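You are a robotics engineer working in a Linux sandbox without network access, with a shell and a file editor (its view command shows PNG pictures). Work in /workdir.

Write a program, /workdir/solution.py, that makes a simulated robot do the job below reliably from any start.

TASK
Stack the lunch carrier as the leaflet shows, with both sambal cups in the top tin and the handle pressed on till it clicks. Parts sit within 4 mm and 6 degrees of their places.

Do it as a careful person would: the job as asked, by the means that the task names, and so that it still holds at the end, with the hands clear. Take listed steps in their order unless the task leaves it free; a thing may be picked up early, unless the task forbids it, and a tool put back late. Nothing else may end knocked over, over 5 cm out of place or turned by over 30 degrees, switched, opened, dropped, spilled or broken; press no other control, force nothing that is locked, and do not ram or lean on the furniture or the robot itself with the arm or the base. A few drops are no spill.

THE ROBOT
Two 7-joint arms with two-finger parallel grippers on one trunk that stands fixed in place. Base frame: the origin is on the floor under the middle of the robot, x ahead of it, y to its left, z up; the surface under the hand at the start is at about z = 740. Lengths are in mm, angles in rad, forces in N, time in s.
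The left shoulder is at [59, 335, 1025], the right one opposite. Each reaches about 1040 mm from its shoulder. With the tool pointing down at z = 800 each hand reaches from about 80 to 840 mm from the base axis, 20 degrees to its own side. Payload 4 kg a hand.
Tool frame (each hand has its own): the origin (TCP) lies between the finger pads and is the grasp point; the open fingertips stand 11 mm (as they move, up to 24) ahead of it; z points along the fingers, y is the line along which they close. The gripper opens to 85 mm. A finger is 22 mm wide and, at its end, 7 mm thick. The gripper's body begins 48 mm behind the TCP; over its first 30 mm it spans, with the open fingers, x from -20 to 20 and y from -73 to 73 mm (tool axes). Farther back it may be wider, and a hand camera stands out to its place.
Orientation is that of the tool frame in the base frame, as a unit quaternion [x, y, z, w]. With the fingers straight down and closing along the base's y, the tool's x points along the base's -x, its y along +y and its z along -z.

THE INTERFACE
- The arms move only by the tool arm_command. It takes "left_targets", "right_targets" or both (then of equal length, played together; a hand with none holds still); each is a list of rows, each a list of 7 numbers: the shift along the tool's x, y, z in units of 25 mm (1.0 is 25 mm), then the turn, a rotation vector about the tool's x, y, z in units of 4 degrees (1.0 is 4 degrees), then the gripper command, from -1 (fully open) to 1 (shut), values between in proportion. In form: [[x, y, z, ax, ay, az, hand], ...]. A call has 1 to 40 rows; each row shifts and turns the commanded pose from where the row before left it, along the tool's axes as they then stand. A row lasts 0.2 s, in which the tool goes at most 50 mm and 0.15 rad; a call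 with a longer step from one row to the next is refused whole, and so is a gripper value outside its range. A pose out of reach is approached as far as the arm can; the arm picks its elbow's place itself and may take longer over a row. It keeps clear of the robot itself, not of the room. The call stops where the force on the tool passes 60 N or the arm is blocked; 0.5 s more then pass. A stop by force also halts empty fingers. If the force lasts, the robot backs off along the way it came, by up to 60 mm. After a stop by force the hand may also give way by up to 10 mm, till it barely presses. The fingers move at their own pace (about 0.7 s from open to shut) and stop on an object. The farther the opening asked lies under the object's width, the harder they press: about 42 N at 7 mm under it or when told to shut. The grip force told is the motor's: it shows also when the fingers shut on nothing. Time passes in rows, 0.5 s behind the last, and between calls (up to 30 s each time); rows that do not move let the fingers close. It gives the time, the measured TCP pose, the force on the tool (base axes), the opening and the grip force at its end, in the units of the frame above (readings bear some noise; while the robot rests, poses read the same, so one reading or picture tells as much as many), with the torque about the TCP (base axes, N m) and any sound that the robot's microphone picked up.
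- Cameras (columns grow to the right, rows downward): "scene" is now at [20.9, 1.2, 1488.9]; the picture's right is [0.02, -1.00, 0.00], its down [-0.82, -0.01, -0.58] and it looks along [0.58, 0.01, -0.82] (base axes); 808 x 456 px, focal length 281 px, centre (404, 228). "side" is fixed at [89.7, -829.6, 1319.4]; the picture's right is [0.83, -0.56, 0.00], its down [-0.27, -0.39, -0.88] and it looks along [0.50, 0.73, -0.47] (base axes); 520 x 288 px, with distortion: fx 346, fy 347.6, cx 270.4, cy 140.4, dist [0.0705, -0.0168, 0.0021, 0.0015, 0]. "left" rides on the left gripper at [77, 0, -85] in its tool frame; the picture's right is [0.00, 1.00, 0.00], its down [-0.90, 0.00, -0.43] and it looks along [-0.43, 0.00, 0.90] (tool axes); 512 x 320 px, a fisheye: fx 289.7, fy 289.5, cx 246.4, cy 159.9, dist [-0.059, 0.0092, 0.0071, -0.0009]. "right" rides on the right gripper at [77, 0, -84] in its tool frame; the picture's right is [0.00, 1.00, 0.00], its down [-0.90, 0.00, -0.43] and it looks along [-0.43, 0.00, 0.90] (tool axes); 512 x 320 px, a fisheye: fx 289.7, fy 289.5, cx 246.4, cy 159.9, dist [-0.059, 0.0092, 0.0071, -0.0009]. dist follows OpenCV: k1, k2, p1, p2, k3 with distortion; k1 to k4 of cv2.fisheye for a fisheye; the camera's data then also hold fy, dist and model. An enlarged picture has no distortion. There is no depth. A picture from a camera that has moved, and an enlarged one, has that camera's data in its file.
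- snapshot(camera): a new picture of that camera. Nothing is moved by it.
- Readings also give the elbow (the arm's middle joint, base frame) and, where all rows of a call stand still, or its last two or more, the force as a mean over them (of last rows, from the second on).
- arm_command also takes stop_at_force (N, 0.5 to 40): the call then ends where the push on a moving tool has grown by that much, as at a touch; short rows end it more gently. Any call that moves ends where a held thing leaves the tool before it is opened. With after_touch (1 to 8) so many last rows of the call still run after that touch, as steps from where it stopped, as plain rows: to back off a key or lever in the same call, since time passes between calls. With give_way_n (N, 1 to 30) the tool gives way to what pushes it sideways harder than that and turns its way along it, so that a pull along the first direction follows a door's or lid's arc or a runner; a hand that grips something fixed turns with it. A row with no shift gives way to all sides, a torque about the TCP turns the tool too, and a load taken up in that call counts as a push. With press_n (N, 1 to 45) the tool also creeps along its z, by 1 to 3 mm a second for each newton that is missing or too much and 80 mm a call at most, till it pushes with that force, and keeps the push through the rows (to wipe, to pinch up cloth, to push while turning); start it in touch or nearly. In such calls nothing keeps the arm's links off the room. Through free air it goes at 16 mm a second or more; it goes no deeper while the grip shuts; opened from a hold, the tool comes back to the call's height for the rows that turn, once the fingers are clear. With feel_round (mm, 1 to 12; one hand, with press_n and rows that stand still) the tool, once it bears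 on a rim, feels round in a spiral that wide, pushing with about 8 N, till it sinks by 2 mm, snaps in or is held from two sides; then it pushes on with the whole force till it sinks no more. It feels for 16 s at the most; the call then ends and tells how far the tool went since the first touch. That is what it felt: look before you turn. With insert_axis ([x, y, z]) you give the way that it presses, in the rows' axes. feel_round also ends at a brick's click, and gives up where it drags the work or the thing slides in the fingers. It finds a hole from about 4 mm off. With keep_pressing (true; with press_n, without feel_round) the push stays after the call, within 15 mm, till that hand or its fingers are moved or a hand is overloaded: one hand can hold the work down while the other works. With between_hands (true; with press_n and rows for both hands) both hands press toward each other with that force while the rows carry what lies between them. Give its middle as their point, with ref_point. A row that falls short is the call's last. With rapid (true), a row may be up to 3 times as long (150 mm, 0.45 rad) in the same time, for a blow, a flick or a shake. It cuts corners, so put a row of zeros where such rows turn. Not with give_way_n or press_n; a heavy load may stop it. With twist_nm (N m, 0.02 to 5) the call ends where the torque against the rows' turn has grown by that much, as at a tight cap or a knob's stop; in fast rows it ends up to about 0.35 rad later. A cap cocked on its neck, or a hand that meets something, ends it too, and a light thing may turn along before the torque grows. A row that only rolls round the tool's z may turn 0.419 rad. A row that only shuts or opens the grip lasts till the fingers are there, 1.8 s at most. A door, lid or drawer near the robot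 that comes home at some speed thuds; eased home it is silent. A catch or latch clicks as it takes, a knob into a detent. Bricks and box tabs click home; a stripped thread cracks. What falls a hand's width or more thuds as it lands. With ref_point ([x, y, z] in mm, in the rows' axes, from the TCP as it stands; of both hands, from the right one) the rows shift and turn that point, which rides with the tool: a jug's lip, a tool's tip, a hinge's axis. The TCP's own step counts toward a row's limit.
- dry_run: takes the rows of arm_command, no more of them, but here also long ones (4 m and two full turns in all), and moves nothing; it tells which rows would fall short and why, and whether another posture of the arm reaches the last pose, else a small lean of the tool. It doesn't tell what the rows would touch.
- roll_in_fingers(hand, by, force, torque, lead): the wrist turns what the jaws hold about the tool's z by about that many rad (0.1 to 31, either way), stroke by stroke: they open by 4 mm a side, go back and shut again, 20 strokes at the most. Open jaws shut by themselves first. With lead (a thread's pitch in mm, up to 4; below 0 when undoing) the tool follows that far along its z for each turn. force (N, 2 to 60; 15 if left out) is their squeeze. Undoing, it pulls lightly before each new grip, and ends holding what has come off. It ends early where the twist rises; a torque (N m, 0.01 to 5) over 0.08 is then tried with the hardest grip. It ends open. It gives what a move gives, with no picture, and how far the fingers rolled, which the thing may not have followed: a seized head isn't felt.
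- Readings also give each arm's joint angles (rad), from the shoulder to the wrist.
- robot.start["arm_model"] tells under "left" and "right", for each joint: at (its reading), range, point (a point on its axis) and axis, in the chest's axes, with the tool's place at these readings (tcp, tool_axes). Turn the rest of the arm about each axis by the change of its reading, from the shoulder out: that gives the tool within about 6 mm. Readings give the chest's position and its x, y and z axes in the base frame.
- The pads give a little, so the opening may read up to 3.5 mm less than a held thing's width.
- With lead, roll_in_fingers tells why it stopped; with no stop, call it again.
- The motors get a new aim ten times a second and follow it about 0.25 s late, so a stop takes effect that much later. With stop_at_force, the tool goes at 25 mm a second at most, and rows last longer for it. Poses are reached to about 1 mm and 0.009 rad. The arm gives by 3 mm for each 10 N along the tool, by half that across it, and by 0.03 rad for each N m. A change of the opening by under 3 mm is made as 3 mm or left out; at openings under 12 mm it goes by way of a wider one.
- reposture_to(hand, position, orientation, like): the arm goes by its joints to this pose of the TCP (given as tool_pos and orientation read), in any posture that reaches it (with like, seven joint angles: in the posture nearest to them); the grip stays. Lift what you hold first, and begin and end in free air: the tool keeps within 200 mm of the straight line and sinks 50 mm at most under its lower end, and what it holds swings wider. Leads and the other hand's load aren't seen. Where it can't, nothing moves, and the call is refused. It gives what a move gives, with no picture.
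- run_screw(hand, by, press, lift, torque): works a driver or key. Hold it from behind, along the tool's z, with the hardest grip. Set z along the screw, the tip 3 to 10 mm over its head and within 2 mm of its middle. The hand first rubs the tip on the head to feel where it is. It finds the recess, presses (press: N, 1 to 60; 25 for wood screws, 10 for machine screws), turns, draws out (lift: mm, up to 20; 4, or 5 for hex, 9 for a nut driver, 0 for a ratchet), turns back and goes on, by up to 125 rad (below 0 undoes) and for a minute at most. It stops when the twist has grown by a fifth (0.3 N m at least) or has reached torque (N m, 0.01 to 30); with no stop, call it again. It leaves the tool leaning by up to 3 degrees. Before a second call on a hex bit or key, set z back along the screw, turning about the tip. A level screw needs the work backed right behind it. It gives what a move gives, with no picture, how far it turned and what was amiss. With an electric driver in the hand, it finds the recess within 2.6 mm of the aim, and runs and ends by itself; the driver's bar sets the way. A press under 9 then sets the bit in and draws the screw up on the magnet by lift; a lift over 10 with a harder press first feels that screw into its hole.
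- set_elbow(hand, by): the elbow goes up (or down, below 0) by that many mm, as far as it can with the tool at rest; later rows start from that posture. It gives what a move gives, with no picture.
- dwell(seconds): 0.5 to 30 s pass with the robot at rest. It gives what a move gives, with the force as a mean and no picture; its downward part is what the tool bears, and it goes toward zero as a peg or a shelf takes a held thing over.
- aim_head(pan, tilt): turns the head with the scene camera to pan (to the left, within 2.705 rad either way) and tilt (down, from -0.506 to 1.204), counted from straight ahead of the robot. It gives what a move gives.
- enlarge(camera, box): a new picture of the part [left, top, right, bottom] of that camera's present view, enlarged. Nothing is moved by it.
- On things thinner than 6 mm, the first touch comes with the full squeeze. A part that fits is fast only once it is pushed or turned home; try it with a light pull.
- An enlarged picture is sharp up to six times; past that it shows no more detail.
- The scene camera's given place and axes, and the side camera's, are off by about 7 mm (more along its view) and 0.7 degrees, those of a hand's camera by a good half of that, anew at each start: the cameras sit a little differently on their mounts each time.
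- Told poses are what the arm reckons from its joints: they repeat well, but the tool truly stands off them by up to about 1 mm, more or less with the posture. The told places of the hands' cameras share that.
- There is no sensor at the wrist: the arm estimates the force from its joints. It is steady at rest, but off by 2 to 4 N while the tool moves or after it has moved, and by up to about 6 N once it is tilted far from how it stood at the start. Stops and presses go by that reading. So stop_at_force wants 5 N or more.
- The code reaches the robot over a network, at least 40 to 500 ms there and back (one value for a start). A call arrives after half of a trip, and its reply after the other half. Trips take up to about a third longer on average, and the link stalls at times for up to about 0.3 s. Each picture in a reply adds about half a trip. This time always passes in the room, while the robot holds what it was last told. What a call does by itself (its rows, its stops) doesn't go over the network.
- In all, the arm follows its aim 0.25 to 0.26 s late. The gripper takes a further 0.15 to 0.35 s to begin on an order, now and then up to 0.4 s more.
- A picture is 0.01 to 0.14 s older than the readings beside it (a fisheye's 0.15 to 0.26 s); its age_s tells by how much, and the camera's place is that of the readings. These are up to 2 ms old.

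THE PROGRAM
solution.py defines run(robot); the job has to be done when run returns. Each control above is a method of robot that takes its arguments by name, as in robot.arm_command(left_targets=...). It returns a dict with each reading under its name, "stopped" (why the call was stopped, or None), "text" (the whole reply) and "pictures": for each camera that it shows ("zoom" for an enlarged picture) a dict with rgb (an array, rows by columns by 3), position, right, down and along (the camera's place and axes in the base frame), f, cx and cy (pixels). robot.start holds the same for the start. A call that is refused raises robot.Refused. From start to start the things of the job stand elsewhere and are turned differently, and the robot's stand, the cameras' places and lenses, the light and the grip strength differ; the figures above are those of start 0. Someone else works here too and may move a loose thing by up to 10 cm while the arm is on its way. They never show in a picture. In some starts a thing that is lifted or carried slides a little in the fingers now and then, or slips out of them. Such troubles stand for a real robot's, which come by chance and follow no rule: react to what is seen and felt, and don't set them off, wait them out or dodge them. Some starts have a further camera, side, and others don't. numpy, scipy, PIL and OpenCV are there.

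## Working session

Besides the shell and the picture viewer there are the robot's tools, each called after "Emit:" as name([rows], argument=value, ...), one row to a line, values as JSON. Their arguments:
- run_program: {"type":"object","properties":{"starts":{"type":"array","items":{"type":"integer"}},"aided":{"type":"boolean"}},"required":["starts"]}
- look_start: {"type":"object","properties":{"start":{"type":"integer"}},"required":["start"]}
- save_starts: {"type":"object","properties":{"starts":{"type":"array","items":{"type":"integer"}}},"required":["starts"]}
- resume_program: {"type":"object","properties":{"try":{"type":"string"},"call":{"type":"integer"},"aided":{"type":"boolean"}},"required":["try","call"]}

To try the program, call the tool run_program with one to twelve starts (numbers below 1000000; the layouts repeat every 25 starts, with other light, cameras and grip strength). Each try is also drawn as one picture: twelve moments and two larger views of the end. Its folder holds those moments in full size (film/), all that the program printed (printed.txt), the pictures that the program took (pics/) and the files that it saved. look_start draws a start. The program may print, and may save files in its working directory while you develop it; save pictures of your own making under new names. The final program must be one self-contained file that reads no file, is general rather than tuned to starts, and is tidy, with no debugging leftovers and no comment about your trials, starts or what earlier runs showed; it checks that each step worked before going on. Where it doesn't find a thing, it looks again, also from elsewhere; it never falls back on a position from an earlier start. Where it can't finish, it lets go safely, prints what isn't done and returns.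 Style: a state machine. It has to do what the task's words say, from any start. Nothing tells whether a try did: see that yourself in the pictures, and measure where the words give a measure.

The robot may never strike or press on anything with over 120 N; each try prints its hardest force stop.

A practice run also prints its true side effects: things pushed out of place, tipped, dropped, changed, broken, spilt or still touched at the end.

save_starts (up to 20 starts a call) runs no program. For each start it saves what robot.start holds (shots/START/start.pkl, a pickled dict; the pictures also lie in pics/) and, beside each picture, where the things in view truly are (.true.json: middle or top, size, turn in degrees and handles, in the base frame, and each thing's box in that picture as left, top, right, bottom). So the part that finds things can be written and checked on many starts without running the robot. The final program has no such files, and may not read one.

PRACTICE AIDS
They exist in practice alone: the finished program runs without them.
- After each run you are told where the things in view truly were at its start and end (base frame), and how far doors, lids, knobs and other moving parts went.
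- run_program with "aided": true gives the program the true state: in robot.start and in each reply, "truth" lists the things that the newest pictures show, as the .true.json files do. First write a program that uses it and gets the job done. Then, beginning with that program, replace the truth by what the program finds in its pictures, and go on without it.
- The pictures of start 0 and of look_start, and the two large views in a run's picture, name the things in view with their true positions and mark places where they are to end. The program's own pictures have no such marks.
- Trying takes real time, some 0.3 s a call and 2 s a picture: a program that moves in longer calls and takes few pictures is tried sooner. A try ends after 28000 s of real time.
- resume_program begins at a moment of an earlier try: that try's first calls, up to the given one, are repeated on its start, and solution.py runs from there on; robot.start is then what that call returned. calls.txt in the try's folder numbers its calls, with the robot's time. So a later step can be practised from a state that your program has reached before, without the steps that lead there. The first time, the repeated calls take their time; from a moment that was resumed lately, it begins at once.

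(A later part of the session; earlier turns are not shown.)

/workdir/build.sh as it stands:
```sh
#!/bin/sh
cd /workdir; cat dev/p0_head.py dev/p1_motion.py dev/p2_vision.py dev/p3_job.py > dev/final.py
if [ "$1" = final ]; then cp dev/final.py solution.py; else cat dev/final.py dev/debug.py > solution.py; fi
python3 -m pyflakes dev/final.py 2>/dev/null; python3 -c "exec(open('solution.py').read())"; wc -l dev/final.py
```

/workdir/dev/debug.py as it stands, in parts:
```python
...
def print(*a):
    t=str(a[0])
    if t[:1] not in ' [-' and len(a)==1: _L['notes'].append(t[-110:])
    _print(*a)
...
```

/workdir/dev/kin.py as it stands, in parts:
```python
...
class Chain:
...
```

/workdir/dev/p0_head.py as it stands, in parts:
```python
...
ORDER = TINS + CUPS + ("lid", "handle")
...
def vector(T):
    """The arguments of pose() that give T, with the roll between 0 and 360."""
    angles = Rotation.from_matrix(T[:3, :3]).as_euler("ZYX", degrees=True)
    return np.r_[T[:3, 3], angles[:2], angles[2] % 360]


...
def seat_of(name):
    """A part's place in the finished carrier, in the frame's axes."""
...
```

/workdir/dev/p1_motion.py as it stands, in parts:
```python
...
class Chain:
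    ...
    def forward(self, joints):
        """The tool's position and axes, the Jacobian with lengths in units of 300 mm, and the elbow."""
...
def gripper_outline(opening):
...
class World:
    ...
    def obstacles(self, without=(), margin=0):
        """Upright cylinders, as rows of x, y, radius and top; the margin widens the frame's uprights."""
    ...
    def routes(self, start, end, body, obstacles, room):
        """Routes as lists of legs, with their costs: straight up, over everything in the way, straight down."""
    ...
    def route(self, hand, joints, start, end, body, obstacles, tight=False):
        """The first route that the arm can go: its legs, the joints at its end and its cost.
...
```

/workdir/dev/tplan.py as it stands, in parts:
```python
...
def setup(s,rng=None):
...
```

Emit:
run_program(starts=[152,153])

```text
start 152: the program ran to its end; ended at 923 s after 386 calls; force stops 0; side effects: none; picture: runs/042_start152/film.png
truly, at the start (base frame, mm): lunch carrier frame middle [595.0, 136.0, 863.0], turned 94.0 degrees; green lunch tin middle [481.0, -122.0, 763.0], turned -29.0 degrees; yellow lunch tin middle [405.0, 488.0, 763.0], turned 80.0 degrees; blue lunch tin middle [398.0, 51.0, 763.0], turned 6.0 degrees; pink lunch tin middle [595.0, 346.0, 763.0], turned 29.0 degrees; cream lunch tin middle [382.0, 277.0, 763.0], turned 37.0 degrees; sambal cup middle [600.0, -281.0, 753.0], turned 97.0 degrees; sambal cup middle [615.0, -376.0, 753.0], turned 2.0 degrees; lunch carrier lid middle [361.0, -321.0, 756.0], turned -72.0 degrees; lunch carrier handle middle [553.0, 561.0, 749.0], turned -70.0 degrees
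truly, at the end (base frame, mm): lunch carrier frame middle [596.0, 136.0, 863.0], turned 95.0 degrees; green lunch tin middle [596.0, 135.0, 767.0], turned -85.0 degrees; yellow lunch tin middle [595.0, 136.0, 809.0], turned 95.0 degrees; blue lunch tin middle [597.0, 136.0, 851.0], turned 94.0 degrees; pink lunch tin middle [595.0, 136.0, 893.0], turned 95.0 degrees; cream lunch tin middle [596.0, 136.0, 935.0], turned 94.0 degrees; sambal cup middle [598.0, 107.0, 932.0], turned 57.0 degrees; sambal cup middle [595.0, 164.0, 932.0], turned 11.0 degrees; lunch carrier lid middle [596.0, 136.0, 968.0], turned 27.0 degrees; lunch carrier handle middle [596.0, 136.0, 1003.0], turned 95.0 degrees
5s #344] handle look
      fit#346 handle s14.0 sup 0.82 d [ 3.5 -0.7  2.2  0.   0.3  0. ]
      fit#348 handle s4.0 sup 0.84 d [ 0.5 -1.   0.1  0.  -0.1  0. ]
[832s #348] handle take
      fit#353 handle s2.0 sup 0.79 d [-0.1 -0.8  0.1  0.1  0.3  0.8]
      fit#353 handle s4.0 sup 0.80 d [-0.1 -0.8  0.1  0.1  0.4  0.9]
      fit#353 handle s10.0 sup 0.82 d [-0.1 -0.8  0.1  0.1  0.4  0.9]
      fit#353 handle s18.0 sup 0.80 d [-0.1 -0.8  0.1  0.1  0.3  0.9]
[839s #353] handle carry
      STOPPED stopped in row 5 (left hand): the held thing left the tool; the commanded pose is now the measured one
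handle, carry: the left arm was stopped in row 5 (left hand): the held thing left the tool; the commanded pose is now the measured one
[842s #354] handle recover
[845s #356] handle survey
      seen 2 of 2 missing set()
[854s #359] handle choose
      plan left  1.0 lean -1.0 end [ 595.3  136.1 1027.    94.8]
[854s #359] handle look
      fit#361 handle s14.0 sup 0.90 d [ 3.7 -0.9  1.6  0.   0.   0. ]
      fit#363 handle s4.0 sup 0.87 d [ 0.2 -0.6 -0.1  0.  -0.1  0. ]
[869s #363] handle take
      fit#368 handle s2.0 sup 0.91 d [-0.1 -1.   0.   0.   0.2  1.2]
[877s #368] handle carry
[886s #369] handle align
      fit#371 handle s2.0 sup 0.86 d [ 1.6 -0.4  0.3 -0.2 -0.2 -0.9]
      fit#371 lid s4 sup 0.76 d [ 1.7 -1.8  1.1  0.   0.   0. ]
      fit#371 frame s4 sup 0.98 d [ 1.4 -1.1  0.6  0.   0.   0. ]
      off [-0.1  0.1 30.  -0.2 -0.3 -0.3] F [ 1.  -4.6  0.5] w 16.1
[889s #373] handle thread
      fit#376 handle s2.0 sup 0.87 d [ 0.3 -0.  -0.5  0.1 -0.1 -0.2]
      off [0.6 0.1 8.9 0.2 0.1 0.1] F [ 0.2 -3.9  1.4] w 16.1
[894s #376] handle seat
      off [ 0.1 -0.4  1.7  0.2  0.2  0.2] F [ 0.1 -3.3  3.7] w 16.1
[896s #377] handle press
      heard snap
      off [ 0.2 -0.7  0.8 -0.2  0.   0. ] F [ 3.1 -3.7  2.5] w 16.1
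[906s #381] handle release
[910s #383] handle inspect
      fit#384 handle s3 sup 0.87 d [ 0.4 -0.5  0.4 -0.   0.  -0.6]
[910s #384] None finish
The lunch carrier is stacked and its handle is fast.
t 923 calls 386
cream, look: it is not where it was last seen
X: shallow grasp
cream, take: it has slid to the fingertips
X: shallow grasp
lid, take: it has slid to the fingertips
rm was stopped in row 14 (left hand): the held thing left the tool; the commanded pose is now the measured one
arm was stopped in row 5 (left hand): the held thing left the tool; the commanded pose is now the measured one
The lunch carrier is stacked and its handle is fast.

start 153: the program ran to its end; ended at 747 s after 337 calls; force stops 0; side effects: none; picture: runs/042_start153/film.png
truly, at the start (base frame, mm): lunch carrier frame middle [640.0, 56.0, 863.0], turned 24.0 degrees; green lunch tin middle [601.0, -132.0, 763.0], turned -90.0 degrees; yellow lunch tin middle [469.0, 465.0, 763.0], turned -51.0 degrees; blue lunch tin middle [436.0, -65.0, 763.0], turned 113.0 degrees; pink lunch tin middle [585.0, 259.0, 763.0], turned 115.0 degrees; cream lunch tin middle [415.0, 226.0, 763.0], turned 83.0 degrees; sambal cup middle [728.0, -220.0, 753.0], turned 139.0 degrees; sambal cup middle [444.0, -252.0, 753.0], turned -81.0 degrees; lunch carrier lid middle [497.0, -402.0, 756.0], turned 104.0 degrees; lunch carrier handle middle [653.0, 491.0, 749.0], turned 114.0 degrees; lunch carrier leaflet middle [895.0, 30.0, 873.0], turned -85.0 degrees
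truly, at the end (base frame, mm): lunch carrier frame middle [639.0, 58.0, 863.0], turned 24.0 degrees; green lunch tin middle [640.0, 58.0, 767.0], turned -156.0 degrees; yellow lunch tin middle [639.0, 58.0, 809.0], turned -155.0 degrees; blue lunch tin middle [638.0, 58.0, 851.0], turned 24.0 degrees; pink lunch tin middle [639.0, 57.0, 893.0], turned 25.0 degrees; cream lunch tin middle [639.0, 58.0, 935.0], turned 25.0 degrees; sambal cup middle [614.0, 46.0, 932.0], turned 118.0 degrees; sambal cup middle [666.0, 69.0, 932.0], turned -11.0 degrees; lunch carrier lid middle [639.0, 60.0, 968.0], turned -170.0 degrees; lunch carrier handle middle [639.0, 58.0, 1003.0], turned 24.0 degrees
.85 d [-0.3 -1.  -0.2  0.   0.   0. ]
      off [ 0.1 -0.2 47.8  0.  -0.1 -0.1] F [-1.3 -0.4 -2.8] w 22.1
[666s #299] lid seat
      off [-0.7 -1.2 -0.5 -0.   0.1  0. ] F [-1.6  0.5  0.2] w 22.1
[672s #302] lid release
[675s #304] lid inspect
      fit#306 lid s5 sup 0.82 d [ 0.9  2.1 -0.   0.   0.   0. ]
      fit#306 frame s1.2 sup 0.95 d [-0.4 -1.6 -1.   0.   0.   0. ]
      fit#306 lid s3 sup 0.81 d [ 0.4  1.6 -0.1 -0.   0.1  0.4]
[678s #306] handle survey
      seen 2 of 2 missing set()
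[683s #309] handle choose
      plan left  0.9 lean -1.0 end [ 639.6   57.3 1027.    24.1]
[683s #309] handle look
      fit#311 handle s14.0 sup 0.90 d [-2.8 -0.7 -1.   0.  -0.   0. ]
      fit#313 handle s4.0 sup 0.80 d [-0.2 -0.4 -0.   0.   0.1  0. ]
[695s #313] handle take
      fit#318 handle s2.0 sup 0.83 d [-0.3 -0.2 -1.3 -0.2  0.5 -0.2]
      fit#318 handle s4.0 sup 0.83 d [-0.3 -0.2 -1.3 -0.2  0.5 -0.2]
      fit#318 handle s10.0 sup 0.84 d [-0.3 -0.2 -1.3 -0.2  0.5 -0.2]
      fit#318 handle s18.0 sup 0.83 d [-0.3 -0.2 -1.3 -0.2  0.5 -0.2]
[702s #318] handle carry
[709s #319] handle align
      fit#321 handle s2.0 sup 0.84 d [-1.2 -0.3  1.3 -0.3  0.   0. ]
      fit#321 handle s4.0 sup 0.88 d [-1.3 -0.6  1.5 -0.2  0.2  1.3]
      fit#321 lid s4 sup 0.80 d [-1.3 -0.2  1.5  0.   0.   0. ]
      fit#321 frame s4 sup 0.96 d [-1.9  1.2  1.9  0.   0.   0. ]
      off [-0.3  0.6 30.3 -0.4  0.   0.1] F [ 3.7 -1.2 -0.6] w 16.0
[710s #322] handle thread
      fit#325 handle s2.0 sup 0.84 d [ 0.   0.6  0.  -0.  -0.1 -1.3]
      fit#325 handle s4.0 sup 0.85 d [ 0.   0.6  0.  -0.1 -0.1 -1.4]
      fit#325 handle s10.0 sup 0.84 d [ 0.   0.6  0.  -0.  -0.1 -1.3]
      fit#325 handle s18.0 sup 0.85 d [ 0.   0.6  0.  -0.1 -0.1 -1.4]
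      off [ 0.4  0.3  8.6  0.1 -0.4  0. ] F [ 1.9 -0.4 -0.2] w 16.0
[714s #325] handle seat
      off [ 0.2 -0.9  2.9  0.  -0.  -0.1] F [ 1.8 -1.2  0.4] w 16.0
[717s #326] handle press
      heard snap
      off [ 0.8 -1.5  1.3 -0.   0.4 -0.7] F [ 2.4 -4.8 -1.3] w 16.0
[733s #332] handle release
[736s #334] handle inspect
      fit#335 handle s3 sup 0.87 d [ 0.7 -1.3  0.5  0.1  0.2 -0.5]
[736s #335] None finish
The lunch carrier is stacked and its handle is fast.
t 747 calls 337
green, take: it has slid to the fingertips
X: shallow grasp
blue, take: it has slid to the fingertips
X: shallow grasp
cream, take: it has slid to the fingertips
X: shallow grasp
lid, take: it has slid to the fingertips
The lunch carrier is stacked and its handle is fast.
```

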